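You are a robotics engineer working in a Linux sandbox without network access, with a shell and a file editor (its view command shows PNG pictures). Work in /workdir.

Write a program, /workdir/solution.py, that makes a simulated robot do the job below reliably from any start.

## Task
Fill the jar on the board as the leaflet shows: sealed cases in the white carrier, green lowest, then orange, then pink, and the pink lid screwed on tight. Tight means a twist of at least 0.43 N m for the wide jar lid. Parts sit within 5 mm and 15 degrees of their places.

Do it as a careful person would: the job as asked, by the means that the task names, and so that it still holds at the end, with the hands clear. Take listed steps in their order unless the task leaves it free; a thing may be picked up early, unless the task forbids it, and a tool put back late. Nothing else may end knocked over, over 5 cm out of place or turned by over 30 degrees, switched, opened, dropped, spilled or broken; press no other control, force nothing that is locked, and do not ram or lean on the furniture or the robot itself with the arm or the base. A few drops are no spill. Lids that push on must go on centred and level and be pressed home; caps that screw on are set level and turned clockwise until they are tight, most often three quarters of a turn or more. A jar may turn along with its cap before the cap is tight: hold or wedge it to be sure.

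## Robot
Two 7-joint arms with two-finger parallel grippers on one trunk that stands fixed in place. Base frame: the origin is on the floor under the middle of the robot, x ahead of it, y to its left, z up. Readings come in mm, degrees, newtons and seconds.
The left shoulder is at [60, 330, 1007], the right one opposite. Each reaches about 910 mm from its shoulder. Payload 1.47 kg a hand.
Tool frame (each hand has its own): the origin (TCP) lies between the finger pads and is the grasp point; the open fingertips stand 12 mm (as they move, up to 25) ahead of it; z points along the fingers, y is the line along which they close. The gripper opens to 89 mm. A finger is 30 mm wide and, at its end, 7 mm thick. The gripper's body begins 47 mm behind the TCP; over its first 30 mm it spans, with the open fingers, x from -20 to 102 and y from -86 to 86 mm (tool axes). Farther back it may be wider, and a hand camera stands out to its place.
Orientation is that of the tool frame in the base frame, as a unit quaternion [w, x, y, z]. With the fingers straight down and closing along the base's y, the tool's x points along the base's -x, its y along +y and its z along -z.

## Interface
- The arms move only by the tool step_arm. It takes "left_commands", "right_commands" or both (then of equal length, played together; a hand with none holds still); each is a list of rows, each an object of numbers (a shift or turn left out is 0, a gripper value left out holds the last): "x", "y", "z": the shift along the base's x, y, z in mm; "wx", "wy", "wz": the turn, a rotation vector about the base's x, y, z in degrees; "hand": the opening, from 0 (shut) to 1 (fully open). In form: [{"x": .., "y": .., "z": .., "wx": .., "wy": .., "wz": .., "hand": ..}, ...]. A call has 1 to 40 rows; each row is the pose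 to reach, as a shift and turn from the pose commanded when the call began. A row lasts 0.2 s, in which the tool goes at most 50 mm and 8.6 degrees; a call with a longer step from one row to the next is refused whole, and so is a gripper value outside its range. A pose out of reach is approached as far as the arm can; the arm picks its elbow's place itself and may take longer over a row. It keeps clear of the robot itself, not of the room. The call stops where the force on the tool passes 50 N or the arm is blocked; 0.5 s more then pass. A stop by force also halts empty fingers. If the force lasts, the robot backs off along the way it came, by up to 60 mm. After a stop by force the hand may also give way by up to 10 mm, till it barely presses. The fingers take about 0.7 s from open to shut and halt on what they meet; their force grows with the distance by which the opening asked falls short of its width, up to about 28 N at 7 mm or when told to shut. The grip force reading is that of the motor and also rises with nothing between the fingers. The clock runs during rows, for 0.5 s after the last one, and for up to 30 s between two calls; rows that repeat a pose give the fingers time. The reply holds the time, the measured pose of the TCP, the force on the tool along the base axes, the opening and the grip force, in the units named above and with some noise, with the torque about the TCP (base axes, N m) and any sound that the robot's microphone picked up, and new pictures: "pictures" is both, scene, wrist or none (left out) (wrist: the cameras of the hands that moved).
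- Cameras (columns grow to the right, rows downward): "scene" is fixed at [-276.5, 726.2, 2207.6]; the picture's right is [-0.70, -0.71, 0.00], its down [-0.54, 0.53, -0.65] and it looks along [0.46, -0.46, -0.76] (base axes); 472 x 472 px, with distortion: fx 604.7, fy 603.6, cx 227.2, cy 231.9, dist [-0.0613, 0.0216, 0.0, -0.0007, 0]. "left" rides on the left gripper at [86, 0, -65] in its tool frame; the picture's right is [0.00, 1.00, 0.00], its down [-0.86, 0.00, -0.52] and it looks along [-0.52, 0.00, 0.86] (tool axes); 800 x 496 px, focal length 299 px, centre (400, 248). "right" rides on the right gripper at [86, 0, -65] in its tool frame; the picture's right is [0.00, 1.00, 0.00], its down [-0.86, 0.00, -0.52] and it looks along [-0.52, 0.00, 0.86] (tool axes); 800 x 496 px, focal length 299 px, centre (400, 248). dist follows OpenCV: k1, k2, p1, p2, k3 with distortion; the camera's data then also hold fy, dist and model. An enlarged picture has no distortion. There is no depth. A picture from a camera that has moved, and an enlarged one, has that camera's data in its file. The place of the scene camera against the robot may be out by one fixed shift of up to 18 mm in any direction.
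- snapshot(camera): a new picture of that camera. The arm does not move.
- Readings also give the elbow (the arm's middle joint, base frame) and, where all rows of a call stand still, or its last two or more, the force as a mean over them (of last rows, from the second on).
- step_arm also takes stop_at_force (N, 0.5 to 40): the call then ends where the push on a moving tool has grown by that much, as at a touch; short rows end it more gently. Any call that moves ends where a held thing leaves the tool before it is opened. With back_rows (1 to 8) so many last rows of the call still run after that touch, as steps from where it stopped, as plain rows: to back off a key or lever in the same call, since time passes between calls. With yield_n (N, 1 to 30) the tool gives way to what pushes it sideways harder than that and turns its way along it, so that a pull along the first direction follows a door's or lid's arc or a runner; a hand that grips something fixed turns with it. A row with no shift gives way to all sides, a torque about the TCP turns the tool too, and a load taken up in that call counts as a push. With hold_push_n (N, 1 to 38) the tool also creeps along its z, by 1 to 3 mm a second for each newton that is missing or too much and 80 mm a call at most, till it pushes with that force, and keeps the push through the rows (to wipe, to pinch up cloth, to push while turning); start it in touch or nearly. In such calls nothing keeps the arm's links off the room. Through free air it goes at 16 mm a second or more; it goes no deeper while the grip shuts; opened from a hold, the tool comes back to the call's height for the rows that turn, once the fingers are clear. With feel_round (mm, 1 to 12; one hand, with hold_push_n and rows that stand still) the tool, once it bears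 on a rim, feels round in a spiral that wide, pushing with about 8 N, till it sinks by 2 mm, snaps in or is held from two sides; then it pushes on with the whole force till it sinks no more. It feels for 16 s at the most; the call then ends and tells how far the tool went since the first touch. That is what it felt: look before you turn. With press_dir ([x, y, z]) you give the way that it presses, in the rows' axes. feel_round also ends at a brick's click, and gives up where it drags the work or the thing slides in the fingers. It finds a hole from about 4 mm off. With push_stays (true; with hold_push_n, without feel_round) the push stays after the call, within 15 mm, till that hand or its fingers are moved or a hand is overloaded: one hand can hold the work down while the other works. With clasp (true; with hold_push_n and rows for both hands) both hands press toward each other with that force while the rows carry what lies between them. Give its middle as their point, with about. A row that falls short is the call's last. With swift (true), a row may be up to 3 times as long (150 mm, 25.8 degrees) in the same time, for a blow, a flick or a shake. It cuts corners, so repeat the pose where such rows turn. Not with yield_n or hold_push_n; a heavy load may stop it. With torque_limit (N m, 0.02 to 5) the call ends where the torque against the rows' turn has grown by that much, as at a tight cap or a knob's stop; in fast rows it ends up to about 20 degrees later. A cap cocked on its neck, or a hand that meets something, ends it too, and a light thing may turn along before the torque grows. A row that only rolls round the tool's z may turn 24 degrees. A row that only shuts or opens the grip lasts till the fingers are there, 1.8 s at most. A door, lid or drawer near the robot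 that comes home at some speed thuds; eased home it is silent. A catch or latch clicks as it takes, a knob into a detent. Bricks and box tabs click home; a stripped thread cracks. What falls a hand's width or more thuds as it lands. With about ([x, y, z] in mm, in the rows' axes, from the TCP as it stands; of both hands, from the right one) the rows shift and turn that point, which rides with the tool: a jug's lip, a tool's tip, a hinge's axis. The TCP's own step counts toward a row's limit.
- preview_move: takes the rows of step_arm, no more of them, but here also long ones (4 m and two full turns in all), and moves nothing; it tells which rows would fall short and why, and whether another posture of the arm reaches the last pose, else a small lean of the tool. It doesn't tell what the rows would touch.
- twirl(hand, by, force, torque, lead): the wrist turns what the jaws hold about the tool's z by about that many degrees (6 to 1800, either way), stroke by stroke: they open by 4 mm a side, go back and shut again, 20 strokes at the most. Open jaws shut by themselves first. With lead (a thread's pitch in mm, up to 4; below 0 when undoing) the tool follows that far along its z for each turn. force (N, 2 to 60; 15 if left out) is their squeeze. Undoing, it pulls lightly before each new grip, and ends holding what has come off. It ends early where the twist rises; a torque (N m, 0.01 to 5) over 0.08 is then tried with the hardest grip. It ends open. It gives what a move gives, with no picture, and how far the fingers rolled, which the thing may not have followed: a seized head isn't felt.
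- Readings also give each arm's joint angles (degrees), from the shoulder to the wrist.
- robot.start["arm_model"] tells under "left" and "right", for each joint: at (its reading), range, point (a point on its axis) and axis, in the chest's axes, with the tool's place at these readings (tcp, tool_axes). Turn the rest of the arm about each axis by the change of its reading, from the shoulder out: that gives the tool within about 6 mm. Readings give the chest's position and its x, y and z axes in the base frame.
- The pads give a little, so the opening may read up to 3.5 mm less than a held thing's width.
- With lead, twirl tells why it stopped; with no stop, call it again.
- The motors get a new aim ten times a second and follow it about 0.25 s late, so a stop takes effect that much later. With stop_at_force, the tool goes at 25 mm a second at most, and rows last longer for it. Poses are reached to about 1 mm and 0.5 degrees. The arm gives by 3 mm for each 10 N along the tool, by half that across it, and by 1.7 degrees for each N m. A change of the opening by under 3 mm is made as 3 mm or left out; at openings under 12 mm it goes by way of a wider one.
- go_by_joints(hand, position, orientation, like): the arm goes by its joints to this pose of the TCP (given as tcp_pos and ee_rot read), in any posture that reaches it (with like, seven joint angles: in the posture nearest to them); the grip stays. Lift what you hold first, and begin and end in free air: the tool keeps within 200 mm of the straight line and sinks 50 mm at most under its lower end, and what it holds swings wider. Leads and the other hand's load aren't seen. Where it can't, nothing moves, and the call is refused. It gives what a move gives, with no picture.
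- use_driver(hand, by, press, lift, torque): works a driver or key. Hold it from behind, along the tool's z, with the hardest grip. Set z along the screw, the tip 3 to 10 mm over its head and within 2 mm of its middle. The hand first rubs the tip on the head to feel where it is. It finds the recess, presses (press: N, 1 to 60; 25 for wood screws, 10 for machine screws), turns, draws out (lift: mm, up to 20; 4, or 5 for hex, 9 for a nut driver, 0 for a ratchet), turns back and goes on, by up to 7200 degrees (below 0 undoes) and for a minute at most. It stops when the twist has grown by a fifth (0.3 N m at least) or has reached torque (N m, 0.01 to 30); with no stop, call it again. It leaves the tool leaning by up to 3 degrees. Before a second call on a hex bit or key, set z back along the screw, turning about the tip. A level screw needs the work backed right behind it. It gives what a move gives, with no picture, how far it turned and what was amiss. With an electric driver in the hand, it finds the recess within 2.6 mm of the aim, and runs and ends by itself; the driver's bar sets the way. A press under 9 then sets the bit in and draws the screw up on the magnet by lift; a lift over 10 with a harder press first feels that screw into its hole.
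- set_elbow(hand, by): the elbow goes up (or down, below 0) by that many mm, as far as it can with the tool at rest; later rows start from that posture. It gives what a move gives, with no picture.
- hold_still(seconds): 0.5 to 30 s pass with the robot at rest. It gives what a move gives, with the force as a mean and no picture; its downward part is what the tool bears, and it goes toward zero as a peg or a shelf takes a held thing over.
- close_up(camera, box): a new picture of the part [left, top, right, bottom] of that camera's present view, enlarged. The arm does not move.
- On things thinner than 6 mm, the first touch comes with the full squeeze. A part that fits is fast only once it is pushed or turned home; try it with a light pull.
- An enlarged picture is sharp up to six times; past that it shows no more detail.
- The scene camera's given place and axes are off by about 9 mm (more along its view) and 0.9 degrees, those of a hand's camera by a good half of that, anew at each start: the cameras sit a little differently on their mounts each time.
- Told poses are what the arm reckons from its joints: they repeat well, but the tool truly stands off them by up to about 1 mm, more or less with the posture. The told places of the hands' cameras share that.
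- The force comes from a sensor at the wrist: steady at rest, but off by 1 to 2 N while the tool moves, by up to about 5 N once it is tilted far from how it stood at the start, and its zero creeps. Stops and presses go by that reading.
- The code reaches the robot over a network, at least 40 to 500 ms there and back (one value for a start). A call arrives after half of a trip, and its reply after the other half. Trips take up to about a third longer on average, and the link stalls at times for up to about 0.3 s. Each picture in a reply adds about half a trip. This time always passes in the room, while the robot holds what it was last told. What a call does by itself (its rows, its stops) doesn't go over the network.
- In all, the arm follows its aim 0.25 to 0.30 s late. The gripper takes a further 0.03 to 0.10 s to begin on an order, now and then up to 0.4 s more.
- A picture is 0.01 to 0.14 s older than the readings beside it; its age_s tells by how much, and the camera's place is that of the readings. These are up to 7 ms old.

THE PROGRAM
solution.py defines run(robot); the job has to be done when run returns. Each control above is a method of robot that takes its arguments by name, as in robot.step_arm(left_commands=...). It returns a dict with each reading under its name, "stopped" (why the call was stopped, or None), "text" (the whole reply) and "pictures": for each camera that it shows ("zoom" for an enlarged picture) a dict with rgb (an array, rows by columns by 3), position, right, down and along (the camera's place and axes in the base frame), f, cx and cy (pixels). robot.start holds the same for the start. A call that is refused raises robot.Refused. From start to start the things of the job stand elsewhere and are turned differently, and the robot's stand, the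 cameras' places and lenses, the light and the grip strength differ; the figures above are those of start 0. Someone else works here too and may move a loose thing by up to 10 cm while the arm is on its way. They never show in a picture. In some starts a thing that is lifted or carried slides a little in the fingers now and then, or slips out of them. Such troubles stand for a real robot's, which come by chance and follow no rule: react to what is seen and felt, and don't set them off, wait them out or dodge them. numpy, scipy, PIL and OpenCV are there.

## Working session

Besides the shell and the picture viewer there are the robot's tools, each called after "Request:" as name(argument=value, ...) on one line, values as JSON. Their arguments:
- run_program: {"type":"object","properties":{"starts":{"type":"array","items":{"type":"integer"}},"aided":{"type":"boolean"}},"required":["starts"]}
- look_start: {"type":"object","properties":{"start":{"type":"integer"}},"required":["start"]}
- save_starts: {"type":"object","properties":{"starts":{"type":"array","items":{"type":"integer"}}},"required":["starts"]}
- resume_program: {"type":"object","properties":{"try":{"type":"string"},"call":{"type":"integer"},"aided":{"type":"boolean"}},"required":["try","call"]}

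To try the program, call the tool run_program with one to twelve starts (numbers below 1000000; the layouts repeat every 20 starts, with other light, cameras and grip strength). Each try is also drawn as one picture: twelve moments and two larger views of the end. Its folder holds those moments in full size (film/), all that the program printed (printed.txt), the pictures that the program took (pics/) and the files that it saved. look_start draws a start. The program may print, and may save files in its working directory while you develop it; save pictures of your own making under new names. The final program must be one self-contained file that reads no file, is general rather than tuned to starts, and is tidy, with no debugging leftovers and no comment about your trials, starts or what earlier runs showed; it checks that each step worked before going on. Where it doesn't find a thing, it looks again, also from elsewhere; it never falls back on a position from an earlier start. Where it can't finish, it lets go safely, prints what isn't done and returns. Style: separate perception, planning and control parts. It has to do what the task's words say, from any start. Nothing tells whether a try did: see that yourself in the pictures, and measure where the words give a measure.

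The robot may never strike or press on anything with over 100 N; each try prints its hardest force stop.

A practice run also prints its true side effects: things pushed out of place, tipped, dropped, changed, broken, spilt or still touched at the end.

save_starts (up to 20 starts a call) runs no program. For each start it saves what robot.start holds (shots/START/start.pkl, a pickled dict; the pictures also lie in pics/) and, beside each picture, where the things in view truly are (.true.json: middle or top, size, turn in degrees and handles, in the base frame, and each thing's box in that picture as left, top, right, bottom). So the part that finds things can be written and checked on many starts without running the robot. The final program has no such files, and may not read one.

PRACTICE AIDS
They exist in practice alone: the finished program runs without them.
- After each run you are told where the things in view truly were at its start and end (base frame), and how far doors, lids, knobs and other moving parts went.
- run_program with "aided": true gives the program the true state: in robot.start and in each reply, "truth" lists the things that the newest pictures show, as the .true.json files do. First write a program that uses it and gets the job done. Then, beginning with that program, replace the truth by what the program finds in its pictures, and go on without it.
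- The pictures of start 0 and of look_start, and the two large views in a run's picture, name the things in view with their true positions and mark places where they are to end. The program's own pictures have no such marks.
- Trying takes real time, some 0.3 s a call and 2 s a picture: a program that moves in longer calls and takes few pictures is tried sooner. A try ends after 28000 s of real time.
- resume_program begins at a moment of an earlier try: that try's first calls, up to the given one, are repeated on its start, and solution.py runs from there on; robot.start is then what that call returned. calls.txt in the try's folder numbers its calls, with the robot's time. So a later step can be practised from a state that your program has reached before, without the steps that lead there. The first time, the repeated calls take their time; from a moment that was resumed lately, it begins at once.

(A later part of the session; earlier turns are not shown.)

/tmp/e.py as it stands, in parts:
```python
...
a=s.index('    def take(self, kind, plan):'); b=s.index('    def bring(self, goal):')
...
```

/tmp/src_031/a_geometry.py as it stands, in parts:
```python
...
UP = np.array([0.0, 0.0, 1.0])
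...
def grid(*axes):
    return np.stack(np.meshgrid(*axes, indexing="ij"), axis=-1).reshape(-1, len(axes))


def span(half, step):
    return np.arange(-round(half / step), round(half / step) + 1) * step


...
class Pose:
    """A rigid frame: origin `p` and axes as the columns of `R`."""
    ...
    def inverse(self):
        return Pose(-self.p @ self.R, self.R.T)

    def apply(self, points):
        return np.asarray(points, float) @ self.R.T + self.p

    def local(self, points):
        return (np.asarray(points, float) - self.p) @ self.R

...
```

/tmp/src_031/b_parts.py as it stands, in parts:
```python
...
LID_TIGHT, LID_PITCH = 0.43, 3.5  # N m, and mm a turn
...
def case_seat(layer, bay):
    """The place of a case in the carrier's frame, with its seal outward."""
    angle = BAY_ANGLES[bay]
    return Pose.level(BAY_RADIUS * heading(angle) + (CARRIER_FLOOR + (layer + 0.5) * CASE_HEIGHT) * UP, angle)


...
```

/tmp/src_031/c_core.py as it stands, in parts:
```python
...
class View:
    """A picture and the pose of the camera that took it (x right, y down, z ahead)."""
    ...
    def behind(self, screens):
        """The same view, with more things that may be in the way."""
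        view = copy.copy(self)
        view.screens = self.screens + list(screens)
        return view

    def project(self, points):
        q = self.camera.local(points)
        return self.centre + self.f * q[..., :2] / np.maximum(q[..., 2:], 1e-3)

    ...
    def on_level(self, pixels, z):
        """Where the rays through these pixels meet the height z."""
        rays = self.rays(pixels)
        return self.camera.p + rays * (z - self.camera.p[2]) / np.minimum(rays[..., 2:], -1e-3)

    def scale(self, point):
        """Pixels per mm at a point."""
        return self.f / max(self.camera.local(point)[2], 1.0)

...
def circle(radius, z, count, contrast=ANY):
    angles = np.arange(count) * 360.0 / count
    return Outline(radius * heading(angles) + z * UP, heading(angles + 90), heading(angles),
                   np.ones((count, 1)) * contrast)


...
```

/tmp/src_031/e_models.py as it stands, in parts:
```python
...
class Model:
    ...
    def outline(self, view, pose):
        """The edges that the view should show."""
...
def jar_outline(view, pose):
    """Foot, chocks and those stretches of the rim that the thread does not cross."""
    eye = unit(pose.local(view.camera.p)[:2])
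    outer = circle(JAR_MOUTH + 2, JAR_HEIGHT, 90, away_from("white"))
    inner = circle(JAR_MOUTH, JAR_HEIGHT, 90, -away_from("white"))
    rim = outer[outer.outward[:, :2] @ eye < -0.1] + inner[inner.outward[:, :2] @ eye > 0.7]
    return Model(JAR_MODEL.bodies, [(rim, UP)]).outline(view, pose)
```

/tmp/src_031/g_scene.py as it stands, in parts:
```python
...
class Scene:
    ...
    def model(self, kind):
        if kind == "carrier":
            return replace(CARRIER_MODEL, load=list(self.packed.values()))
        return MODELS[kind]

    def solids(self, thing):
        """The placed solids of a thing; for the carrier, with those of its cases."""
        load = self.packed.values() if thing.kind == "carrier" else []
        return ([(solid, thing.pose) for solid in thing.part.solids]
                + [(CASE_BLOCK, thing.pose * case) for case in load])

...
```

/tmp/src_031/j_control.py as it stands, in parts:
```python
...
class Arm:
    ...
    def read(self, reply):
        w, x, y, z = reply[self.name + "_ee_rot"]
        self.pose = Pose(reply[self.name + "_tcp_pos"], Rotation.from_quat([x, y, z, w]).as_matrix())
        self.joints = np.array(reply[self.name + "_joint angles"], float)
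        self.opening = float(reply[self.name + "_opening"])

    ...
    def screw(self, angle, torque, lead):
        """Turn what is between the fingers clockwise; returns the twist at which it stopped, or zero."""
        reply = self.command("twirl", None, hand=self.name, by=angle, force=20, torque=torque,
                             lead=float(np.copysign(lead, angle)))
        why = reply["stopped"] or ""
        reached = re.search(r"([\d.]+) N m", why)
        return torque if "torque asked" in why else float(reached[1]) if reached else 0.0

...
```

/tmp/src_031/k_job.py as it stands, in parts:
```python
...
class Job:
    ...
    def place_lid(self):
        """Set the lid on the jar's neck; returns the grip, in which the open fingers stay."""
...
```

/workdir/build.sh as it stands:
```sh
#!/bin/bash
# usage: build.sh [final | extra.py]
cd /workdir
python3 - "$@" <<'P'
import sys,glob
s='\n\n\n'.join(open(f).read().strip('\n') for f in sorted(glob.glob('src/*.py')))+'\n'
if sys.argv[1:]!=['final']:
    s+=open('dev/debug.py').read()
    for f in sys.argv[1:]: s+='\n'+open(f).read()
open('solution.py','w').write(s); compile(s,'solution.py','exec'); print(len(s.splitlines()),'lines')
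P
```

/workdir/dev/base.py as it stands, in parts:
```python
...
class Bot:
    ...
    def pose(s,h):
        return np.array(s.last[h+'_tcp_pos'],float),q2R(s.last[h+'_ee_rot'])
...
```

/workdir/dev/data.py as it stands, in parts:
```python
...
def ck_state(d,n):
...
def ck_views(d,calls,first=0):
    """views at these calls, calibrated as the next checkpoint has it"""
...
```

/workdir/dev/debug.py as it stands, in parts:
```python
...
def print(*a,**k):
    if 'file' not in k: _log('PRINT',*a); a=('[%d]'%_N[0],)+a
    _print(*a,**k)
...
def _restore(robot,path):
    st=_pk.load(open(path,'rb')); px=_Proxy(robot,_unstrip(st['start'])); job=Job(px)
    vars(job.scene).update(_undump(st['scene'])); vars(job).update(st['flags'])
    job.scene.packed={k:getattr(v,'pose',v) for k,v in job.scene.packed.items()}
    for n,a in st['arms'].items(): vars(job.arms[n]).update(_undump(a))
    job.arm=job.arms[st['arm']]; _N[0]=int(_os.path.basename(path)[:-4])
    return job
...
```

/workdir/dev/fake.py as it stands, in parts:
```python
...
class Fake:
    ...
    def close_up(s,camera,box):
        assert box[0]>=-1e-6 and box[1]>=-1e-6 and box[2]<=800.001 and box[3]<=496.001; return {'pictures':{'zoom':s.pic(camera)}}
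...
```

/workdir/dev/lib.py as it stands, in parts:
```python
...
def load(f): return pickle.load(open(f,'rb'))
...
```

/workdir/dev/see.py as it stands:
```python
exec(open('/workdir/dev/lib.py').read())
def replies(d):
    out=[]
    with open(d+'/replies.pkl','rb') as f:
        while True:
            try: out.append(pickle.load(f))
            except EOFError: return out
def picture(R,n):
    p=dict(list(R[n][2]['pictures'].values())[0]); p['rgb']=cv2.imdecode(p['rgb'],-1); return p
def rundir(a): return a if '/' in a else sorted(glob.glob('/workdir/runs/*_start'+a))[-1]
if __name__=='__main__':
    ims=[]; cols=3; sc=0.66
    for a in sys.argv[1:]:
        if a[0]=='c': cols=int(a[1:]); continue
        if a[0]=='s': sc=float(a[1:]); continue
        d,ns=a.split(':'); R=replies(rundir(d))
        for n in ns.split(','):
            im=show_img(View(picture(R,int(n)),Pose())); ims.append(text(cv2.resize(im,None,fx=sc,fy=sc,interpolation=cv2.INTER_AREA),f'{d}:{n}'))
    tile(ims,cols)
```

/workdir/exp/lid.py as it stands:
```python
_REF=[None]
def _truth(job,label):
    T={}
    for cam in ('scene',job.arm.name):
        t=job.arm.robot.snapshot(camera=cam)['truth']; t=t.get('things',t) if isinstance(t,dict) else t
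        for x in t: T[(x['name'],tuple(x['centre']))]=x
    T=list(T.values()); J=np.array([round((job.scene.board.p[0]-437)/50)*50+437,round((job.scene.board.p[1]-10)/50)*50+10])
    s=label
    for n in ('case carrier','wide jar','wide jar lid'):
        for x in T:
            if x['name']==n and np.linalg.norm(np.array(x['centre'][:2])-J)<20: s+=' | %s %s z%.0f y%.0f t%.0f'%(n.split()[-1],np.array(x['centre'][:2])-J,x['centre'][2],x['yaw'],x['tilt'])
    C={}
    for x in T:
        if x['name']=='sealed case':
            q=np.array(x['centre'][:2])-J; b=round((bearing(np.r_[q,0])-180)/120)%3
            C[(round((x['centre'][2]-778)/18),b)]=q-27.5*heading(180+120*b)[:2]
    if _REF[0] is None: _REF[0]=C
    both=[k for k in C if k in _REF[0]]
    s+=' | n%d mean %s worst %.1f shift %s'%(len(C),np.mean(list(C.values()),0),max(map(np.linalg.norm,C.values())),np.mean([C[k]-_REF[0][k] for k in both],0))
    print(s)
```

Request:
resume_program(try="031_start681", call=231, aided=true)

```text
start 681: the program ran to its end; ended at 465 s after 37 calls; force stops 0; side effects: none; picture: runs/032_start681/film.png
truly, at the start (base frame, mm): case carrier middle [455.0, -40.0, 805.0], turned -60.0 degrees; sealed case middle [536.0, 83.0, 770.0], turned -18.0 degrees; sealed case middle [678.0, 139.0, 764.0], turned 89.0 degrees; sealed case middle [484.0, -239.0, 770.0], turned -163.0 degrees; sealed case middle [603.0, 219.0, 770.0], turned -123.0 degrees; sealed case middle [445.0, 198.0, 770.0], turned -145.0 degrees; sealed case middle [384.0, -243.0, 767.0], turned -71.0 degrees; sealed case middle [509.0, 191.0, 770.0], turned 110.0 degrees; sealed case middle [472.0, -169.0, 770.0], turned -30.0 degrees; sealed case middle [650.0, 57.0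, 770.0], turned 81.0 degrees; wide jar lid middle [585.0, -225.0, 782.0], turned -90.0 degrees; jar board middle [527.0, -40.0, 759.0], turned -90.0 degrees; wide jar middle [587.0, -40.0, 810.0], turned -90.0 degrees; jar lid middle [755.0, -98.0, 859.0], turned -160.0 degrees; case lid middle [703.0, 292.0, 769.0], turned to -0.0 degrees (shut 0.0, open 170.0); spare case middle [703.0, 292.0, 759.0], turned -96.0 degrees
truly, at the end (base frame, mm): case carrier middle [588.0, -41.0, 809.0], turned 58.0 degrees; sealed case middle [603.0, -18.0, 778.0], turned 148.0 degrees; sealed case middle [562.0, -40.0, 778.0], turned -91.0 degrees; sealed case middle [600.0, -67.0, 778.0], turned 19.0 degrees; sealed case middle [601.0, -68.0, 796.0], turned 34.0 degrees; sealed case middle [562.0, -42.0, 796.0], turned -91.0 degrees; sealed case middle [605.0, -20.0, 796.0], turned 158.0 degrees; sealed case middle [604.0, -18.0, 813.0], turned 148.0 degrees; sealed case middle [601.0, -66.0, 813.0], turned 28.0 degrees; sealed case middle [562.0, -41.0, 813.0], turned -92.0 degrees; wide jar lid middle [587.0, -40.0, 867.0], turned 10.0 degrees; wide jar middle [587.0, -40.0, 810.0], turned -93.0 degrees; jar board middle [527.0, -40.0, 759.0], turned -90.0 degrees; jar lid middle [755.0, -98.0, 859.0], turned -160.0 degrees; knobbed jar middle [755.0, -98.0, 800.0], turned -160.0 degrees; case lid middle [844.0, -63.0, 784.0], turned to -0.0 degrees (shut 0.0, open 170.0)
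truly, parts that move: case lid turns from 0 (shut) to 170 (open) degrees: -0 at the start, -0 to -0 on the way, -0 at the end; case lid turns from 0 (shut) to 170 (open) degrees: -0 at the start, -0 to -0 on the way, -0 at the end; case lid turns from 0 (shut) to 170 (open) degrees: -0 at the start, -0 to -0 on the way, -0 at the end; case lid turns from 0 (shut) to 170 (open) degrees: -0 at the start, -0 to -0 on the way, -0 at the end
[233] before | carrier [1. 0.] z809 y60 t0 | jar [1. 0.] z810 y-90 t0 | n9 mean [ 2.1 -1.4] worst 4.6 shift [0. 0.]
[250] placed | carrier [ 2. -1.] z809 y60 t0 | jar [1. 0.] z810 y-90 t0 | lid [1. 0.] z871 y-89 t0 | n9 mean [ 3.  -1.9] worst 5.1 shift [ 0.9 -0.4]
[253] twirl 0.00 | carrier [ 1. -1.] z809 y58 t0 | jar [0. 0.] z810 y-92 t0 | lid [0. 0.] z870 y-159 t0 | n9 mean [ 2.  -2.2] worst 5.7 shift [-0.1 -0.8]
[256] twirl 0.00 | carrier [ 1. -1.] z809 y58 t0 | jar [0. 0.] z810 y-92 t0 | lid [0. 0.] z869 y131 t0 | n9 mean [ 2.  -2.1] worst 5.7 shift [-0.1 -0.7]
[259] twirl 0.00 | carrier [ 1. -1.] z809 y58 t0 | jar [0. 0.] z810 y-92 t0 | lid [0. 0.] z868 y61 t0 | n9 mean [ 2.  -2.3] worst 5.7 shift [-0.1 -0.9]
[262] twirl 0.00 | carrier [ 1. -1.] z809 y58 t0 | jar [0. 0.] z810 y-93 t0 | lid [0. 0.] z867 y12 t0 | n9 mean [ 2.2 -2.2] worst 5.7 shift [ 0.1 -0.8]
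[265] twirl 0.00 | carrier [ 1. -1.] z809 y58 t0 | jar [0. 0.] z810 y-93 t0 | lid [0. 0.] z867 y11 t0 | n9 mean [ 2.1 -2.2] worst 5.7 shift [ 0.  -0.8]
[268] twirl 0.00 | carrier [ 1. -1.] z809 y58 t0 | jar [0. 0.] z810 y-93 t0 | lid [0. 0.] z867 y10 t0 | n9 mean [ 1.9 -2.2] worst 5.7 shift [-0.2 -0.8]
calls 268 robot s 464.7 real s 206
```

```bash
cd /workdir; grep -E "twir|touch" runs/032_start681/log.txt | cut -c1-330; head -30 exp/tw4.py; grep -h -o "twir.*" runs/03[01]_start*/log.txt | sed 's/.*j7 [-0-9]* //' | cut -c1-200
```

```text
[241 396.0] r step touch [ 584.  -195.1  810.1] err [-0.6 -0.1 -0.4  0.   0.  -0.1] open 46.0 F [-0.2, -0.8, -0.1] T [0.12, -0.02, 0.0] j7 -150  
[247 403.2] r step touch [588.4 -39.8 900.6] err [-0.6  0.4  9.  -0.1 -0.2 -0.1] open 27.7 F [-0.5, -1.2, 0.0] T [0.18, -0.05, 0.0] j7 -137 stopped in row 5 (right hand): the force on the tool changed by as muc 
[251 411.5] r twir  [588.2 -40.2 899.5] err [0. 0. 0. 0. 0. 0.] open 41.0 F [-0.1, -1.0, -0.1] T [0.16, -0.01, 0.0] j7 -67  fingers rolled: 70.0; strokes: 2
[253 411.5] PRINT twirl 0.00 | carrier [ 1. -1.] z809 y58 t0 | jar [0. 0.] z810 y-92 t0 | lid [0. 0.] z870 y-159 t0 | n9 mean [ 2.  -2.2] worst 5.7 shift [-0.1 -0.8]
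[254 419.2] r twir  [588.4 -40.1 899.3] err [0. 0. 0. 0. 0. 0.] open 41.0 F [0.0, -1.2, -0.2] T [0.19, 0.0, 0.01] j7 2  fingers rolled: 70.0; strokes: 2
[256 419.2] PRINT twirl 0.00 | carrier [ 1. -1.] z809 y58 t0 | jar [0. 0.] z810 y-92 t0 | lid [0. 0.] z869 y131 t0 | n9 mean [ 2.  -2.1] worst 5.7 shift [-0.1 -0.7]
[257 426.8] r twir  [587.8 -40.1 898.4] err [0. 0. 0. 0. 0. 0.] open 41.0 F [-0.2, -0.8, -0.3] T [0.13, -0.02, 0.0] j7 69  fingers rolled: 70.0; strokes: 2
[259 426.8] PRINT twirl 0.00 | carrier [ 1. -1.] z809 y58 t0 | jar [0. 0.] z810 y-92 t0 | lid [0. 0.] z868 y61 t0 | n9 mean [ 2.  -2.3] worst 5.7 shift [-0.1 -0.9]
[260 434.4] r twir  [587.3 -39.2 897.9] err [0. 0. 0. 0. 0. 0.] open 41.0 F [-0.5, -1.0, -0.1] T [0.17, -0.07, 0.0] j7 137  fingers rolled: 70.0; strokes: 2
[262 434.4] PRINT twirl 0.00 | carrier [ 1. -1.] z809 y58 t0 | jar [0. 0.] z810 y-93 t0 | lid [0. 0.] z867 y12 t0 | n9 mean [ 2.2 -2.2] worst 5.7 shift [ 0.1 -0.8]
[263 449.6] r twir  [587.1 -39.7 898.1] err [0. 0. 0. 0. 0. 0.] open 41.0 F [0.1, -0.8, -0.4] T [0.13, 0.02, 0.0] j7 146  fingers rolled: 70.0; strokes: 2
[265 449.6] PRINT twirl 0.00 | carrier [ 1. -1.] z809 y58 t0 | jar [0. 0.] z810 y-93 t0 | lid [0. 0.] z867 y11 t0 | n9 mean [ 2.1 -2.2] worst 5.7 shift [ 0.  -0.8]
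[266 464.7] r twir  [586.9 -40.1 898.4] err [0. 0. 0. 0. 0. 0.] open 41.0 F [-0.2, -1.1, -0.2] T [0.18, -0.02, 0.0] j7 155  fingers rolled: 70.0; strokes: 2
[268 464.7] PRINT twirl 0.00 | carrier [ 1. -1.] z809 y58 t0 | jar [0. 0.] z810 y-93 t0 | lid [0. 0.] z867 y10 t0 | n9 mean [ 1.9 -2.2] worst 5.7 shift [-0.2 -0.8]
def RESUME(robot):
    job=_restore(robot,'/workdir/runs/015_start107/ck/25.pkl'); arm=job.arm; sc=job.scene; N=arm.name
    arm.held=None; arm.read(robot.start); arm.aim=arm.pose
    def show(r): _print(arm.pose.p,'j7',arm.joints[6],'F',r[N+'_ft_force'],'T',r[N+'_ft_torque'],arm.opening,r['stopped'],r['text'].split('chest axes')[1].split('\n',1)[1:])
    arm.set_opening(34)
    arm.glide(arm.aim.stepped(np.array([0,0,0,0,0,60.0])))
    arm.feel(arm.aim.shifted(-12*UP),4)
    show(arm.command('step_arm',None,**{N+'_commands':[{}]*3},hold_push_n=20,push_stays=False))
    show(arm.command('step_arm',None,**{N+'_commands':[{}]*4+[{'hand':0}]+[{}]*3},hold_push_n=20))
    for lim in (0.55,0.62,0.7):
        show(arm.command('step_arm',None,**{N+'_commands':[{}]*3+[{'wz':-1.0*k} for k in range(1,21)]},hold_push_n=20,torque_limit=lim))
    arm.set_opening(46); job.rise()
the twist at the wrist rose to the torque asked for fingers rolled: 272.0; strokes: 4; stopped: the twist at the wrist rose to the torque asked for
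the twist at the wrist rose to the torque asked for fingers rolled: 267.0; strokes: 5; stopped: the twist at the wrist rose to the torque asked for
the twist at the wrist rose to the torque asked for fingers rolled: 240.0; strokes: 3; stopped: the twist at the wrist rose to the torque asked for
the twist at the wrist rose to the torque asked for fingers rolled: 266.0; strokes: 5; stopped: the twist at the wrist rose to the torque asked for
the twist at the wrist rose to the torque asked for fingers rolled: 272.0; strokes: 4; stopped: the twist at the wrist rose to the torque asked for
the twist at the wrist rose to the torque asked for fingers rolled: 275.0; strokes: 3; stopped: the twist at the wrist rose to the torque asked for
the twist at the wrist rose to the torque asked for fingers rolled: 319.0; strokes: 4; stopped: the twist at the wrist rose to the torque asked for
the twist at the wrist rose to the torque asked for fingers rolled: 260.0; strokes: 3; stopped: the twist at the wrist rose to the torque asked for
it turns too hard, or the strokes slip, at about 0.49 N m fingers rolled: 313.0; strokes: 4; stopped: it turns too hard, or the strokes slip, at about 0.49 N m
it turns too hard, or the strokes slip, at about 0.47 N m fingers rolled: 270.0; strokes: 3; stopped: it turns too hard, or the strokes slip, at about 0.47 N m
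the twist at the wrist rose to the torque asked for fingers rolled: 272.0; strokes: 4; stopped: the twist at the wrist rose to the torque asked for
the twist at the wrist rose to the torque asked for fingers rolled: 264.0; strokes: 3; stopped: the twist at the wrist rose to the torque asked for
it turns too hard, or the strokes slip, at about 0.53 N m fingers rolled: 269.0; strokes: 3; stopped: it turns too hard, or the strokes slip, at about 0.53 N m
the twist at the wrist rose to the torque asked for fingers rolled: 269.0; strokes: 3; stopped: the twist at the wrist rose to the torque asked for
the twist at the wrist rose to the torque asked for fingers rolled: 265.0; strokes: 3; stopped: the twist at the wrist rose to the torque asked for
the twist at the wrist rose to the torque asked for fingers rolled: 236.0; strokes: 3; stopped: the twist at the wrist rose to the torque asked for
the twist at the wrist rose to the torque asked for fingers rolled: 263.0; strokes: 4; stopped: the twist at the wrist rose to the torque asked for
the twist at the wrist rose to the torque asked for fingers rolled: 265.0; strokes: 3; stopped: the twist at the wrist rose to the torque asked for
it turns too hard, or the strokes slip, at about 0.50 N m fingers rolled: 312.0; strokes: 4; stopped: it turns too hard, or the strokes slip, at about 0.50 N m
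it turns too hard, or the strokes slip, at about 0.52 N m fingers rolled: 269.0; strokes: 3; stopped: it turns too hard, or the strokes slip, at about 0.52 N m
it turns too hard, or the strokes slip, at about 0.52 N m fingers rolled: 269.0; strokes: 3; stopped: it turns too hard, or the strokes slip, at about 0.52 N m
the twist at the wrist rose to the torque asked for fingers rolled: 232.0; strokes: 3; stopped: the twist at the wrist rose to the torque asked for
the twist at the wrist rose to the torque asked for fingers rolled: 266.0; strokes: 3; stopped: the twist at the wrist rose to the torque asked for
```

```bash
cd /workdir; cat > exp/lid1.py <<'E'
def RESUME(robot):
    job=_restore(robot,'/workdir/runs/031_start681/ck/231.pkl')
    _truth(job,'before')
    job.place_lid(); _truth(job,'placed'); arm=job.arm
    tw=arm.screw(200, 1.3*LID_TIGHT, LID_PITCH); _truth(job,'run down %.2f'%tw)
    for k in range(3):
        tw=arm.screw(540, 1.3*LID_TIGHT, LID_PITCH); _truth(job,'tighten %.2f'%tw)
    for k in range(3):
        tw=arm.screw(-120, 1.0, LID_PITCH); _truth(job,'undo %.2f'%tw)
        tw=arm.screw(540, 1.3*LID_TIGHT, LID_PITCH); _truth(job,'tighten %.2f'%tw)
E
./build.sh exp/lid.py exp/lid1.py
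```

```text
2493 lines
```

Request:
resume_program(try="031_start681", call=231, aided=true)

```text
start 681: the program ran to its end; ended at 607 s after 49 calls; force stops 0; side effects: none; picture: runs/033_start681/film.png
truly, at the start (base frame, mm): case carrier middle [455.0, -40.0, 805.0], turned -60.0 degrees; sealed case middle [536.0, 83.0, 770.0], turned -18.0 degrees; sealed case middle [678.0, 139.0, 764.0], turned 89.0 degrees; sealed case middle [484.0, -239.0, 770.0], turned -163.0 degrees; sealed case middle [603.0, 219.0, 770.0], turned -123.0 degrees; sealed case middle [445.0, 198.0, 770.0], turned -145.0 degrees; sealed case middle [384.0, -243.0, 767.0], turned -71.0 degrees; sealed case middle [509.0, 191.0, 770.0], turned 110.0 degrees; sealed case middle [472.0, -169.0, 770.0], turned -30.0 degrees; sealed case middle [650.0, 57.0, 770.0], turned 81.0 degrees; wide jar lid middle [585.0, -225.0, 782.0], turned -90.0 degrees; jar board middle [527.0, -40.0, 759.0], turned -90.0 degrees; wide jar middle [587.0, -40.0, 810.0], turned -90.0 degrees; jar lid middle [755.0, -98.0, 859.0], turned -160.0 degrees; case lid middle [703.0, 292.0, 769.0], turned to -0.0 degrees (shut 0.0, open 170.0); spare case middle [703.0, 292.0, 759.0], turned -96.0 degrees
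truly, at the end (base frame, mm): case carrier middle [589.0, -42.0, 809.0], turned 63.0 degrees; sealed case middle [601.0, -17.0, 778.0], turned 152.0 degrees; sealed case middle [562.0, -42.0, 778.0], turned -87.0 degrees; sealed case middle [603.0, -66.0, 778.0], turned 23.0 degrees; sealed case middle [602.0, -66.0, 796.0], turned 39.0 degrees; sealed case middle [563.0, -44.0, 796.0], turned -86.0 degrees; sealed case middle [604.0, -19.0, 796.0], turned 163.0 degrees; sealed case middle [603.0, -19.0, 813.0], turned 155.0 degrees; sealed case middle [600.0, -65.0, 813.0], turned 34.0 degrees; sealed case middle [562.0, -43.0, 813.0], turned -88.0 degrees; wide jar lid middle [587.0, -40.0, 867.0], turned 2.0 degrees; wide jar middle [587.0, -40.0, 810.0], turned -89.0 degrees; jar board middle [527.0, -40.0, 759.0], turned -90.0 degrees; jar lid middle [755.0, -98.0, 859.0], turned -160.0 degrees; knobbed jar middle [755.0, -98.0, 800.0], turned -160.0 degrees; case lid middle [844.0, -63.0, 784.0], turned to -0.0 degrees (shut 0.0, open 170.0)
truly, parts that move: case lid turns from 0 (shut) to 170 (open) degrees: -0 at the start, -0 to -0 on the way, -0 at the end
[233] before | carrier [1. 0.] z809 y60 t0 | jar [1. 0.] z810 y-90 t0 | n9 mean [ 2.1 -1.4] worst 4.6 shift [0. 0.]
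[250] placed | carrier [ 2. -1.] z809 y61 t0 | jar [1. 0.] z810 y-90 t0 | lid [1. 0.] z871 y-90 t0 | n9 mean [ 2.8 -1.9] worst 5.3 shift [ 0.7 -0.4]
[253] run down 0.00 | carrier [ 1. -1.] z809 y58 t0 | jar [0. 0.] z810 y-92 t0 | lid [0. 0.] z868 y70 t0 | n9 mean [ 1.7 -2.2] worst 5.7 shift [-0.4 -0.8]
[256] tighten 0.56 | carrier [ 1. -2.] z809 y59 t0 | jar [ 0. -1.] z810 y-91 t0 | lid [ 0. -1.] z867 y8 t0 | n9 mean [ 1.4 -2.8] worst 5.0 shift [-0.7 -1.3]
[259] tighten 0.56 | carrier [ 1. -2.] z809 y59 t0 | jar [0. 0.] z810 y-92 t0 | lid [0. 0.] z867 y4 t0 | n9 mean [ 1.7 -2.6] worst 5.7 shift [-0.4 -1.1]
[262] tighten 0.53 | carrier [ 1. -2.] z809 y59 t0 | jar [ 0. -1.] z810 y-92 t0 | lid [ 0. -1.] z867 y2 t0 | n9 mean [ 1.9 -2.7] worst 5.7 shift [-0.2 -1.2]
[265] undo 0.00 | carrier [ 1. -1.] z809 y63 t0 | jar [0. 0.] z810 y-88 t0 | lid [0. 0.] z867 y7 t0 | n9 mean [ 1.9 -2.2] worst 5.6 shift [-0.2 -0.8]
[268] tighten 0.56 | carrier [ 1. -2.] z809 y60 t0 | jar [ 0. -1.] z810 y-91 t0 | lid [ 0. -1.] z867 y-1 t0 | n9 mean [ 1.7 -3. ] worst 5.3 shift [-0.4 -1.6]
[271] undo 0.00 | carrier [ 2. -2.] z809 y63 t0 | jar [0. 0.] z810 y-88 t0 | lid [0. 0.] z867 y3 t0 | n9 mean [ 1.9 -2.8] worst 6.1 shift [-0.2 -1.3]
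[274] tighten 0.56 | carrier [ 1. -2.] z809 y60 t0 | jar [0. 0.] z810 y-91 t0 | lid [0. 0.] z867 y-1 t0 | n9 mean [ 1.6 -2.4] worst 5.0 shift [-0.6 -1. ]
[277] undo 0.00 | carrier [ 2. -2.] z809 y64 t0 | jar [0. 0.] z810 y-88 t0 | lid [0. 0.] z867 y3 t0 | n9 mean [ 2.  -2.6] worst 6.1 shift [-0.1 -1.1]
[280] tighten 0.56 | carrier [ 2. -2.] z809 y63 t0 | jar [0. 0.] z810 y-89 t0 | lid [0. 0.] z867 y2 t0 | n9 mean [ 1.9 -2.3] worst 5.3 shift [-0.2 -0.9]
calls 280 robot s 606.3 real s 427
```

View /workdir/start0/pics/000_right.png

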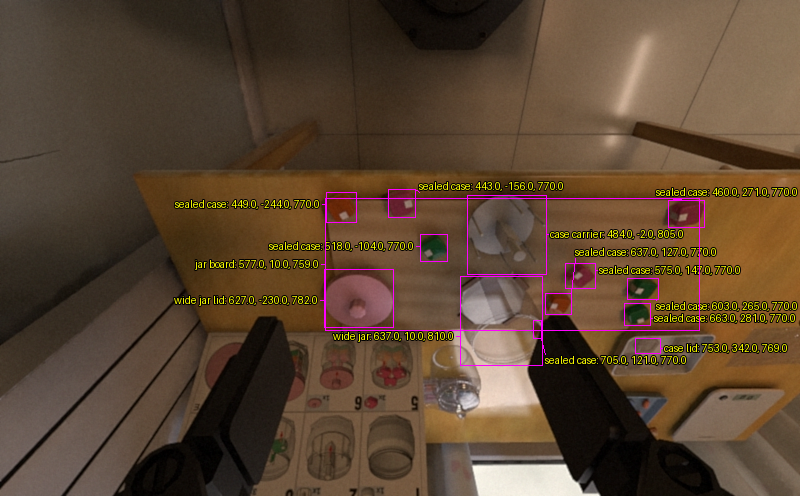

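```bash
cd /workdir; cat src/g_scene.py; cat dev/centre_data.py | head -60
```

```text
# =====================================================================================
# Perception: what lies where
# =====================================================================================

# The support from which a fit is believed: of a part, of one that the jar partly hides, and of the clear jar itself.
SURE, LIKELY, FAINT = 0.4, 0.33, 0.25
# How far off its place, in mm and degrees, a part may be: by the task, as measured, and where it is easily bettered.
ALLOWED, SEATED, NEAT = (5.0, 15.0), (4.0, 12.5), (3.4, 11.0)


@dataclass(eq=False)
class Thing:
    kind: str  # "carrier", "lid" or the colour of a case
    pose: Pose
    part: Part = None

    def __post_init__(self):
        self.part = self.part or PARTS[self.kind]

    @property
    def name(self):
        return self.kind + " case" * (self.kind in LAYERS)

    @property
    def middle(self):
        return self.pose.apply(self.part.middle * UP)


class Scene:
    """The board, the things that lie about and those that are in and on the jar."""

    def __init__(self):
        self.board = None
        self.loose = []
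        self.carrier = None  # while it is in the jar
        self.lid = None      # while it is on the jar
        self.carrier_yaw = CARRIER_SEATS[0].yaw  # as it was last left, which tells its bays apart
        self.packed = {}     # (layer, bay) -> pose of the case, in the carrier's frame
        self.stray = None    # place, in that frame, of a case that lies on the carrier but not in a bay
        self.margin = 35.0   # how far off the board things are looked for

    def missing(self, kind):
        """How many things of a kind have yet to go into the jar or onto it."""
        if kind in LAYERS:
            return len(BAYS) - sum(LAYERS[layer] == kind for layer, _ in self.packed)
        return int(getattr(self, kind) is None)

    def open_layer(self):
        """The number of full layers."""
        return next((layer for layer, colour in enumerate(LAYERS) if self.missing(colour)), len(LAYERS))

    def full(self):
        return self.open_layer() == len(LAYERS)

    def unaccounted(self):
        """Whether a case of the open layer is known to be neither in a bay nor on the board."""
        return any(self.missing(colour) > len(self.lying(colour)) for colour in LAYERS[self.open_layer():][:1])

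    def lying(self, kind):
        return [thing for thing in self.loose if thing.kind == kind]

    def forget(self, thing):
        self.loose = [other for other in self.loose if other is not thing]

    def model(self, kind):
        if kind == "carrier":
            return replace(CARRIER_MODEL, load=list(self.packed.values()))
        return MODELS[kind]

    def solids(self, thing):
        """The placed solids of a thing; for the carrier, with those of its cases."""
        load = self.packed.values() if thing.kind == "carrier" else []
        return ([(solid, thing.pose) for solid in thing.part.solids]
                + [(CASE_BLOCK, thing.pose * case) for case in load])

    def seat(self, layer, bay):
        return self.carrier.pose * case_seat(layer, bay)

    def carrier_seat(self, pose):
        """That place of the carrier in the jar which is nearest to a pose."""
        return min((self.board * seat for seat in CARRIER_SEATS), key=lambda seat: abs(wrap(seat.yaw - pose.yaw)))

    def crooked(self, limits):
        """The places, as (layer, bay), whose cases are not this near to their seats."""
        return [place for place, pose in self.packed.items() if not pose.near(case_seat(*place), *limits)]

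    def to_set_right(self):
        """The places of the crooked cases that lie open and are about to be covered."""
        return [(layer, bay) for layer, bay in self.crooked(SEATED if self.carrier else NEAT)
                if (layer + 1, bay) not in self.packed and (layer < self.open_layer() or not self.carrier)]

    def off_centre(self):
        return not self.carrier.pose.near(self.carrier_seat(self.carrier.pose), 1.4, 2.5)

    def off_board(self, points):
        """How far points lie outside the board's edges, seen from above."""
        local = self.board.local(points)[..., :2]
        return np.maximum([BOARD_X[0], BOARD_Y[0]] - local, local - [BOARD_X[1], BOARD_Y[1]]).max(-1)

    def rested(self, thing, eye):
        """The pose slid along the line of sight till the thing lies on the board or the table."""
        pose = thing.pose.levelled() if thing.pose.tilt < (5 if thing.kind == "lid" else 12) else thing.pose
        ray = (pose.p - eye) / (pose.p - eye)[2]
        for _ in range(2):
            points = pose.apply(thing.part.solids[0].corners)
            on_board = self.off_board(points) < (-6 if pose.tilt > 1 else -0.3 * thing.part.radius)
            pose = pose.shifted(ray * (self.board.p[2] - BOARD_THICKNESS * ~on_board - points[:, 2]).max())
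        return pose

    def spot(self, view, kind, within):
        """Fits of the loose things of a kind that a picture shows no farther off than `within`."""
        z, eye = self.board.p[2], view.camera.p
        spaces = [(solid, self.board) for solid in [JAR_BODY] + FITTINGS]
        if kind in LAYERS:
            spaces += [(LID_KNOB, lid.pose) for lid in self.lying("lid")]
        if kind in LAYERS and (self.packed or self.stray is not None):
            spaces += [(CARRIER_SPACE, carrier.pose) for carrier in self.lying("carrier")]

        def wanted(point):
            point = np.asarray(point)
            ring = point + 0.5 * PARTS[kind].radius * heading(np.arange(0, 360, 45.0))
            return (self.off_board(point) < self.margin and np.linalg.norm((point - eye)[:2]) < within
                    and not any(solid.hides(at.local([point]), at.local(eye), 0)[0] for solid, at in spaces)
                    and not hidden(view, ring).any())

        if kind == "carrier":
            xs, ys = (np.arange(low - self.margin, high + self.margin, 3.0) + origin
                      for (low, high), origin in zip((BOARD_X, BOARD_Y), self.board.p))
            return [find_carrier([view], self.model(kind), z, xs, ys, wanted, self.carrier_yaw)]
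        if kind == "lid":
            return [find_lid(view, z, wanted)]
        return find_cases(view, kind, z + CASE_HEIGHT / 2, wanted, lambda point: -4 < self.off_board(point) < 25)

    def update(self, view, within=np.inf, kinds=PARTS, expected=None):
        """Take in a picture: what it shows replaces what was known of the same things, and of an expected one."""
        self.forget(expected)
        for kind in filter(self.missing, kinds):
            fits = self.spot(view, kind, within)
            if expected and expected.kind == kind:
                fits.append(self.model(kind).fit([view], expected.pose, (5, 5, 4, 6, 6, 6), WIDE_REACHES))
            seen = [Thing(kind, self.rested(Thing(kind, fit.pose), view.camera.p))
                    for fit in sorted(fits, key=lambda fit: -fit.support) if fit.support > SURE]
            distinct = []
            for thing in seen + self.lying(kind):
                if all(np.linalg.norm(thing.pose.p - other.pose.p) > thing.part.radius for other in distinct):
                    distinct.append(thing)
            self.loose = [thing for thing in self.loose if thing.kind != kind] + distinct[:self.missing(kind)]

    def read_bays(self, view, carrier, filled=None):
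        """Take in how high each bay of the carrier is filled, and how its topmost case lies.

        A case that was neither there before nor just put in the place `filled` has to show its seal.
        """
        carrier_view = view.within(carrier.pose).behind((solid, Pose()) for solid in CARRIER.solids)
        for bay in BAYS:
            view = carrier_view.behind((CASE_BLOCK, pose) for place, pose in self.packed.items() if place[1] != bay)
            for layer, colour in reversed(list(enumerate(LAYERS))):
                seat, expected = case_seat(layer, bay), (layer, bay) in (filled, *self.packed)
                bare = cover(view, colour, seat) < 0.2  # or paled by glare
                if (expected or not bare) and (layer == 0 or (layer - 1, bay) in self.packed):
                    fit = find_seated(view, colour, seat)
                    if (fit.support > SURE and fit.pose.near(seat, 9, 35)
                            and (expected or sealed(view, colour, fit.pose) > 0.1)):
                        self.packed[layer, bay] = fit.pose
                        break
                if not bare:
                    break
                self.packed.pop((layer, bay), None)

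    def read_stray(self, views, carrier):
        """Take in whether a case lies amiss on the carrier or against it; returns that case, or None."""
        for view in views:  # one that fell into its place may show its seal from one side only
            known = dict(self.packed)
            self.read_bays(view, carrier)
            self.packed.update(known)
        self.loose = [thing for thing in self.loose
                      if thing.kind not in LAYERS or np.linalg.norm((thing.pose.p - carrier.pose.p)[:2]) > 72]
        cases = [(CASE_BLOCK, thing.pose) for thing in self.loose if thing.kind in LAYERS]
        views = [view.behind(self.solids(carrier) + cases).within(carrier.pose) for view in views]
        for layer, colour in enumerate(LAYERS):
            known = [pose for place, pose in self.packed.items() if place[0] == layer]
            known += [carrier.pose.inverse() * case.pose for case in self.lying(colour)]
            if len(known) >= len(BAYS):
                continue
            free, odd = carve(views, colour, known, JAR_RADIUS + (0 if self.carrier else 18))
            share = odd.sum() * CELL ** 3 / CASE_BODY.hull.volume
            if share > 0.22:
                fit = find_stray(views, colour, free, odd)
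                if self.carrier or share > 0.6 or fit.support > FAINT:
                    self.stray = fit.pose.p
                    return Thing(colour, carrier.pose * fit.pose)
        self.stray = None
        return None

    def read_jar(self, view):
        """Take in what is on the jar, or else what is in it."""
        carrier = find_carrier_in_jar(view.within(self.board), self.model("carrier"), self.carrier_yaw - self.board.yaw)
        if self.full():
            lid = find_lid_on_jar(view.within(self.board))
            self.lid = Thing("lid", self.board * lid.pose) if lid.support > max(LIKELY, carrier.support) else None
        if self.lid is None:
            self.carrier = Thing("carrier", self.board * carrier.pose) if carrier.support > LIKELY else None
            if self.carrier:
                self.read_bays(view, self.carrier)
exec(open('/workdir/dev/data.py').read())
out=[]
for d in sorted(glob.glob('/workdir/runs/02[0-9]_start*')):
    if not os.path.exists(d+'/log.txt') or not os.path.exists(d+'/ck'): continue
    L=open(d+'/log.txt').read().split('\n')
    calls=[int(l[1:4]) for l in L if ' CARRIER ' in l]
    if not calls: continue
    R=replies(d)
    if R[0][2].get('time_s',0)>0 or not R[0][2].get('truth'): continue
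    cks=set(int(os.path.basename(f)[:-4]) for f in glob.glob(d+'/ck/*.pkl'))
    for n in [c for c in calls if c<len(R) and R[c][0]=='close_up']:
        T=R[n][2].get('truth'); T=T.get('things',[]) if isinstance(T,dict) else T
        c=[x for x in T if x['name']=='case carrier']; j=[x for x in T if x['name']=='wide jar']
        if not c or not j: continue
        m=min([k for k in cks if k>=n] or [max(cks)])
        s,arms,_=ck_state(d,m)
        if s.carrier is None or m-n>10: continue
        h=R[n][1]['camera']; p=dict(list(R[n][2]['pictures'].values())[0]); Tt=told(p)*NOMINAL_MOUNT.inverse()
        op=next(x[2][h+'_opening'] for x in R[n::-1] if isinstance(x[2],dict) and h+'_opening' in x[2])
        pk={k:getattr(v,'pose',v) for k,v in s.packed.items()}
        if any(not isinstance(v,Pose) for v in pk.values()): continue
        out.append(dict(d=d,n=n,h=h,p=p,tool=(Tt.p,Tt.R),mount=(arms[h]['mount'].p,arms[h]['mount'].R),op=op,chroma=arms[h]['board_chroma'],board=(s.board.p,s.board.R),carrier=(s.carrier.pose.p,s.carrier.pose.R),packed={k:(v.p,v.R) for k,v in pk.items()},tc=c[0],tj=j[0]))
    del R
pickle.dump(out,open('/tmp/centre.pkl','wb')); print(len(out))
```

```bash
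cd /workdir; ./build.sh >/dev/null; cat > dev/margin.py <<'E'
exec(open('/workdir/dev/data.py').read())
from scipy.optimize import minimize
jobs=[]
for d in sorted(glob.glob('/workdir/runs/02[4-9]_start*')+glob.glob('/workdir/runs/03[01]_start*')):
    cks=sorted(int(os.path.basename(f)[:-4]) for f in glob.glob(d+'/ck/*.pkl'))
    if not cks: continue
    st=load(f'{d}/ck/{cks[-1]}.pkl')['scene']['packed']
    if len(st)<9: continue
    try: P={k:Pose(*(v[1:] if v[0]=='Pose' else v[2][1:])) for k,v in st.items()}
    except Exception as e: continue
    jobs.append((d[14:],P))
pickle.dump([(d,{k:(v.p,v.R) for k,v in P.items()}) for d,P in jobs],open('/tmp/margin.pkl','wb'))
print(len(jobs))
for layer in range(3):
    D=np.array([np.r_[(case_seat(*k).inverse()*v).p[:2],(case_seat(*k).inverse()*v).yaw] for d,P in jobs for k,v in P.items() if k[0]==layer])
    print(layer,'mean',D.mean(0).round(2),'sd',D.std(0).round(2),'pct dist',np.percentile(np.linalg.norm(D[:,:2],axis=1),[50,75,90,97,100]).round(1))
rng=np.random.default_rng(0)
G=grid(span(2.5,0.1),span(2.5,0.1),[0])[:,:2]
for name in ('plain','minimax','minimax always','mean'):
  for lid in (0.8,0.5):
    bad=[];W=[];moved=[]
    for d,P in jobs:
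        off=np.array([(v.p-case_seat(*k).p)[:2] for k,v in P.items()])
        worst=np.linalg.norm(off[None]+G[:,None],axis=2).max(1)
        soft=np.log(np.exp(np.linalg.norm(off[None]+G[:,None],axis=2)/0.5).sum(1))
        best=G[np.argmin(soft)] if name.startswith('minimax') else -off.mean(0) if name=='mean' else np.zeros(2)
        n=400; c=rng.normal(0,1.0,(n,2))
        if name in('plain',): redo=np.linalg.norm(c,axis=1)>1.4
        elif name=='minimax always': redo=np.ones(n,bool)
        else: redo=np.linalg.norm(off[None]+c[:,None],axis=2).max(1)>np.maximum(3.0,np.linalg.norm(off+best,axis=1).max()+0.6)
        c[redo]=best+rng.normal(0,0.45,(redo.sum(),2))
        T=off[None]+rng.normal(0,0.35,(n,9,2))+(c+rng.normal(0,0.55,(n,2))+rng.normal(0,lid,(n,2)))[:,None]
        w=np.linalg.norm(T,axis=2).max(1); bad.append((w>5).mean()); W.append(w.mean()); moved.append(redo.mean())
    print(name,lid,'P(>5) %.3f'%np.mean(bad),'mean worst %.2f'%np.mean(W),'recentred %.2f'%np.mean(moved))
E
python3 dev/margin.py
```

```text
33
0 mean [-0.06 -0.19 -0.79] sd [0.96 0.97 3.37] pct dist [1.  1.6 2.1 3.  3.3]
1 mean [0.1  0.13 0.09] sd [1.32 1.27 3.  ] pct dist [1.7 2.2 2.7 3.1 3.5]
2 mean [ 0.31 -0.11  0.  ] sd [0.71 0.71 0.74] pct dist [0.9 1.2 1.7 2.  2.5]
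plain 0.8 P(>5) 0.050 mean worst 3.42 recentred 0.38
plain 0.5 P(>5) 0.020 mean worst 3.22 recentred 0.37
minimax 0.8 P(>5) 0.027 mean worst 3.29 recentred 0.52
minimax 0.5 P(>5) 0.007 mean worst 3.08 recentred 0.51
minimax always 0.8 P(>5) 0.025 mean worst 3.25 recentred 1.00
minimax always 0.5 P(>5) 0.006 mean worst 3.02 recentred 1.00
mean 0.8 P(>5) 0.034 mean worst 3.33 recentred 0.44
mean 0.5 P(>5) 0.011 mean worst 3.13 recentred 0.44
```

```bash
cd /workdir; python3 - <<'E'
exec(open('/workdir/dev/data.py').read())
J=dict(pickle.load(open('/tmp/margin.pkl','rb')))
P={k:Pose(*v) for k,v in J['031_start681'].items()}
s,arms,_=ck_state('/workdir/runs/031_start681',231)
R=s.carrier.pose.R
for k,v in P.items(): print(k,(R@(v.p-case_seat(*k).p))[:2].round(1),round((case_seat(*k).inverse()*v).yaw),(s.carrier.pose*v).p.round(0))
print(np.mean([(R@(v.p-case_seat(*k).p))[:2] for k,v in P.items()],0))
E
cat >> exp/lid.py <<'E'
_BOX={}
def _fine(job,label):
    rob=job.arm.robot; pic=rob.start['pictures']['scene']
    cam=Pose(pic['position'],np.c_[pic['right'],pic['down'],pic['along']]); P=job.scene.board.apply(50*UP)
    if 'b' not in _BOX:
        q=cam.local(P); c=np.array([pic['cx'],pic['cy']])+pic['f']*q[:2]/q[2]; _BOX['b']=np.r_[c-45,c+45].tolist()
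    r=rob.close_up(camera='scene',box=_BOX['b']); t=r['truth']; t=t.get('things',t) if isinstance(t,dict) else t
    z=r['pictures']['zoom']; v=View(z,Pose(z['position'],np.c_[z['right'],z['down'],z['along']]))
    s=label
    for x in t:
        if x['name'] in('wide jar','case carrier'):
            b=np.array(x['box'],float); p=v.on_level((b[:2]+b[2:])/2,810)[:2]; _BOX.setdefault(x['name'],p)
            s+=' | %s %s box %s'%(x['name'],(p-_BOX[x['name']]).round(2).tolist(),x['box'])
    print(s,z['rgb'].shape)
E
cat > exp/lid1.py <<'E'
def RESUME(robot):
    job=_restore(robot,'/workdir/runs/031_start681/ck/231.pkl')
    def m(l): _truth(job,l); _fine(job,l)
    m('before')
    job.place_lid(); m('placed'); arm=job.arm
    tw=arm.screw(200, 1.3*LID_TIGHT, LID_PITCH); m('run down %.2f'%tw)
    tw=arm.screw(540, 1.3*LID_TIGHT, LID_PITCH); m('tighten %.2f'%tw)
E
./build.sh exp/lid.py exp/lid1.py
```

```text
(0, 0) [ 0.  -1.8] -9 [604. -66. 777.]
(0, 1) [ 0.7 -0.5] -1 [604. -17. 777.]
(0, 2) [1.  0.2] 0 [563. -40. 777.]
(1, 0) [ 0.6 -2.3] 5 [604. -67. 795.]
(1, 1) [ 2.2 -2. ] 9 [606. -19. 794.]
(1, 2) [ 1.8 -2.6] 2 [564. -43. 794.]
(2, 0) [ 0.4 -0.4] 0 [604. -65. 813.]
(2, 1) [-0.5  1. ] 0 [603. -16. 813.]
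(2, 2) [-0.7 -0.5] 0 [562. -41. 813.]
[ 0.61 -1.  ]
2504 lines
```

Request:
resume_program(try="031_start681", call=231, aided=true)

```text
start 681: the program ran to its end; ended at 386 s after 3 calls; force stops 0; side effects: none; picture: runs/034_start681/film.png
truly, at the start (base frame, mm): case carrier middle [455.0, -40.0, 805.0], turned -60.0 degrees; sealed case middle [536.0, 83.0, 770.0], turned -18.0 degrees; sealed case middle [678.0, 139.0, 764.0], turned 89.0 degrees; sealed case middle [484.0, -239.0, 770.0], turned -163.0 degrees; sealed case middle [603.0, 219.0, 770.0], turned -123.0 degrees; sealed case middle [445.0, 198.0, 770.0], turned -145.0 degrees; sealed case middle [384.0, -243.0, 767.0], turned -71.0 degrees; sealed case middle [509.0, 191.0, 770.0], turned 110.0 degrees; sealed case middle [472.0, -169.0, 770.0], turned -30.0 degrees; sealed case middle [650.0, 57.0, 770.0], turned 81.0 degrees; wide jar lid middle [585.0, -225.0, 782.0], turned -90.0 degrees; jar board middle [527.0, -40.0, 759.0], turned -90.0 degrees; wide jar middle [587.0, -40.0, 810.0], turned -90.0 degrees; jar lid middle [755.0, -98.0, 859.0], turned -160.0 degrees; case lid middle [703.0, 292.0, 769.0], turned to -0.0 degrees (shut 0.0, open 170.0); spare case middle [703.0, 292.0, 759.0], turned -96.0 degrees
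truly, at the end (base frame, mm): case carrier middle [588.0, -40.0, 809.0], turned 60.0 degrees; sealed case middle [602.0, -17.0, 778.0], turned 150.0 degrees; sealed case middle [562.0, -40.0, 778.0], turned -89.0 degrees; sealed case middle [602.0, -66.0, 778.0], turned 21.0 degrees; sealed case middle [603.0, -67.0, 796.0], turned 36.0 degrees; sealed case middle [563.0, -43.0, 796.0], turned -88.0 degrees; sealed case middle [604.0, -18.0, 796.0], turned 160.0 degrees; sealed case middle [602.0, -16.0, 813.0], turned 150.0 degrees; sealed case middle [603.0, -65.0, 813.0], turned 30.0 degrees; sealed case middle [561.0, -41.0, 813.0], turned -89.0 degrees; wide jar lid middle [584.0, -195.0, 782.0], turned -90.0 degrees; wide jar middle [588.0, -40.0, 810.0], turned -90.0 degrees; jar lid middle [755.0, -98.0, 859.0], turned -160.0 degrees; jar board middle [527.0, -40.0, 759.0], turned -90.0 degrees; knobbed jar middle [755.0, -98.0, 800.0], turned -160.0 degrees; case lid middle [844.0, -63.0, 784.0], turned to -0.0 degrees (shut 0.0, open 170.0)
truly, parts that move: case lid turns from 0 (shut) to 170 (open) degrees: -0 at the start, -0 to -0 on the way, -0 at the end
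[233] before | carrier [1. 0.] z809 y60 t0 | jar [1. 0.] z810 y-90 t0 | n9 mean [ 2.1 -1.4] worst 4.6 shift [0. 0.]
     ~~~~~^^^^^^^
  File "solution.py", line 2494, in _fine
    b=np.array(x['box'],float); p=v.on_level((b[:2]+b[2:])/2,810)[:2]; _BOX.setdefault(x['name'],p)
               ~^^^^^^^
KeyError: 'box'

calls 234 robot s 0.0 real s 6
```

```bash
cd /workdir; ./build.sh >/dev/null; cat dev/see.py | head -60; cat > dev/jarview.py <<'E'
exec(open('/workdir/dev/data.py').read())
d='/workdir/runs/'+sys.argv[1]; n=int(sys.argv[2])
(v,),s=ck_views(d,[n]); s0,_,_=ck_state(d,n)
vb=v.behind(s0.solids(s0.carrier)); img=v.rgb.astype(np.uint8).copy(); K=2
img=cv2.resize(img,None,fx=K,fy=K,interpolation=cv2.INTER_CUBIC); img=np.clip(img*(200/np.percentile(img,97)),0,255).astype(np.uint8)
for o,pose,c in ((jar_outline(vb,s0.board),s0.board,(0,255,0)),(s0.model('carrier').outline(v,s0.carrier.pose),s0.carrier.pose,(0,0,255))):
    for p in v.project(pose.apply(o.points)): cv2.circle(img,tuple(np.round((p+0.5)*K*16-8).astype(int)),20,c,-1,cv2.LINE_AA,4)
print(v.camera.p,s0.board.p,v.scale(s0.board.p))
cv2.imwrite('/tmp/a.png',img[:,200:1400,::-1])
E
python3 dev/jarview.py 031_start681 231
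```

```text
exec(open('/workdir/dev/lib.py').read())
def replies(d):
    out=[]
    with open(d+'/replies.pkl','rb') as f:
        while True:
            try: out.append(pickle.load(f))
            except EOFError: return out
def picture(R,n):
    p=dict(list(R[n][2]['pictures'].values())[0]); p['rgb']=cv2.imdecode(p['rgb'],-1); return p
def rundir(a): return a if '/' in a else sorted(glob.glob('/workdir/runs/*_start'+a))[-1]
if __name__=='__main__':
    ims=[]; cols=3; sc=0.66
    for a in sys.argv[1:]:
        if a[0]=='c': cols=int(a[1:]); continue
        if a[0]=='s': sc=float(a[1:]); continue
        d,ns=a.split(':'); R=replies(rundir(d))
        for n in ns.split(','):
            im=show_img(View(picture(R,int(n)),Pose())); ims.append(text(cv2.resize(im,None,fx=sc,fy=sc,interpolation=cv2.INTER_AREA),f'{d}:{n}'))
    tile(ims,cols)
[ 501.02  -17.68 1046.95] [589.42 -40.18 760.53] 2.369071398846906
```

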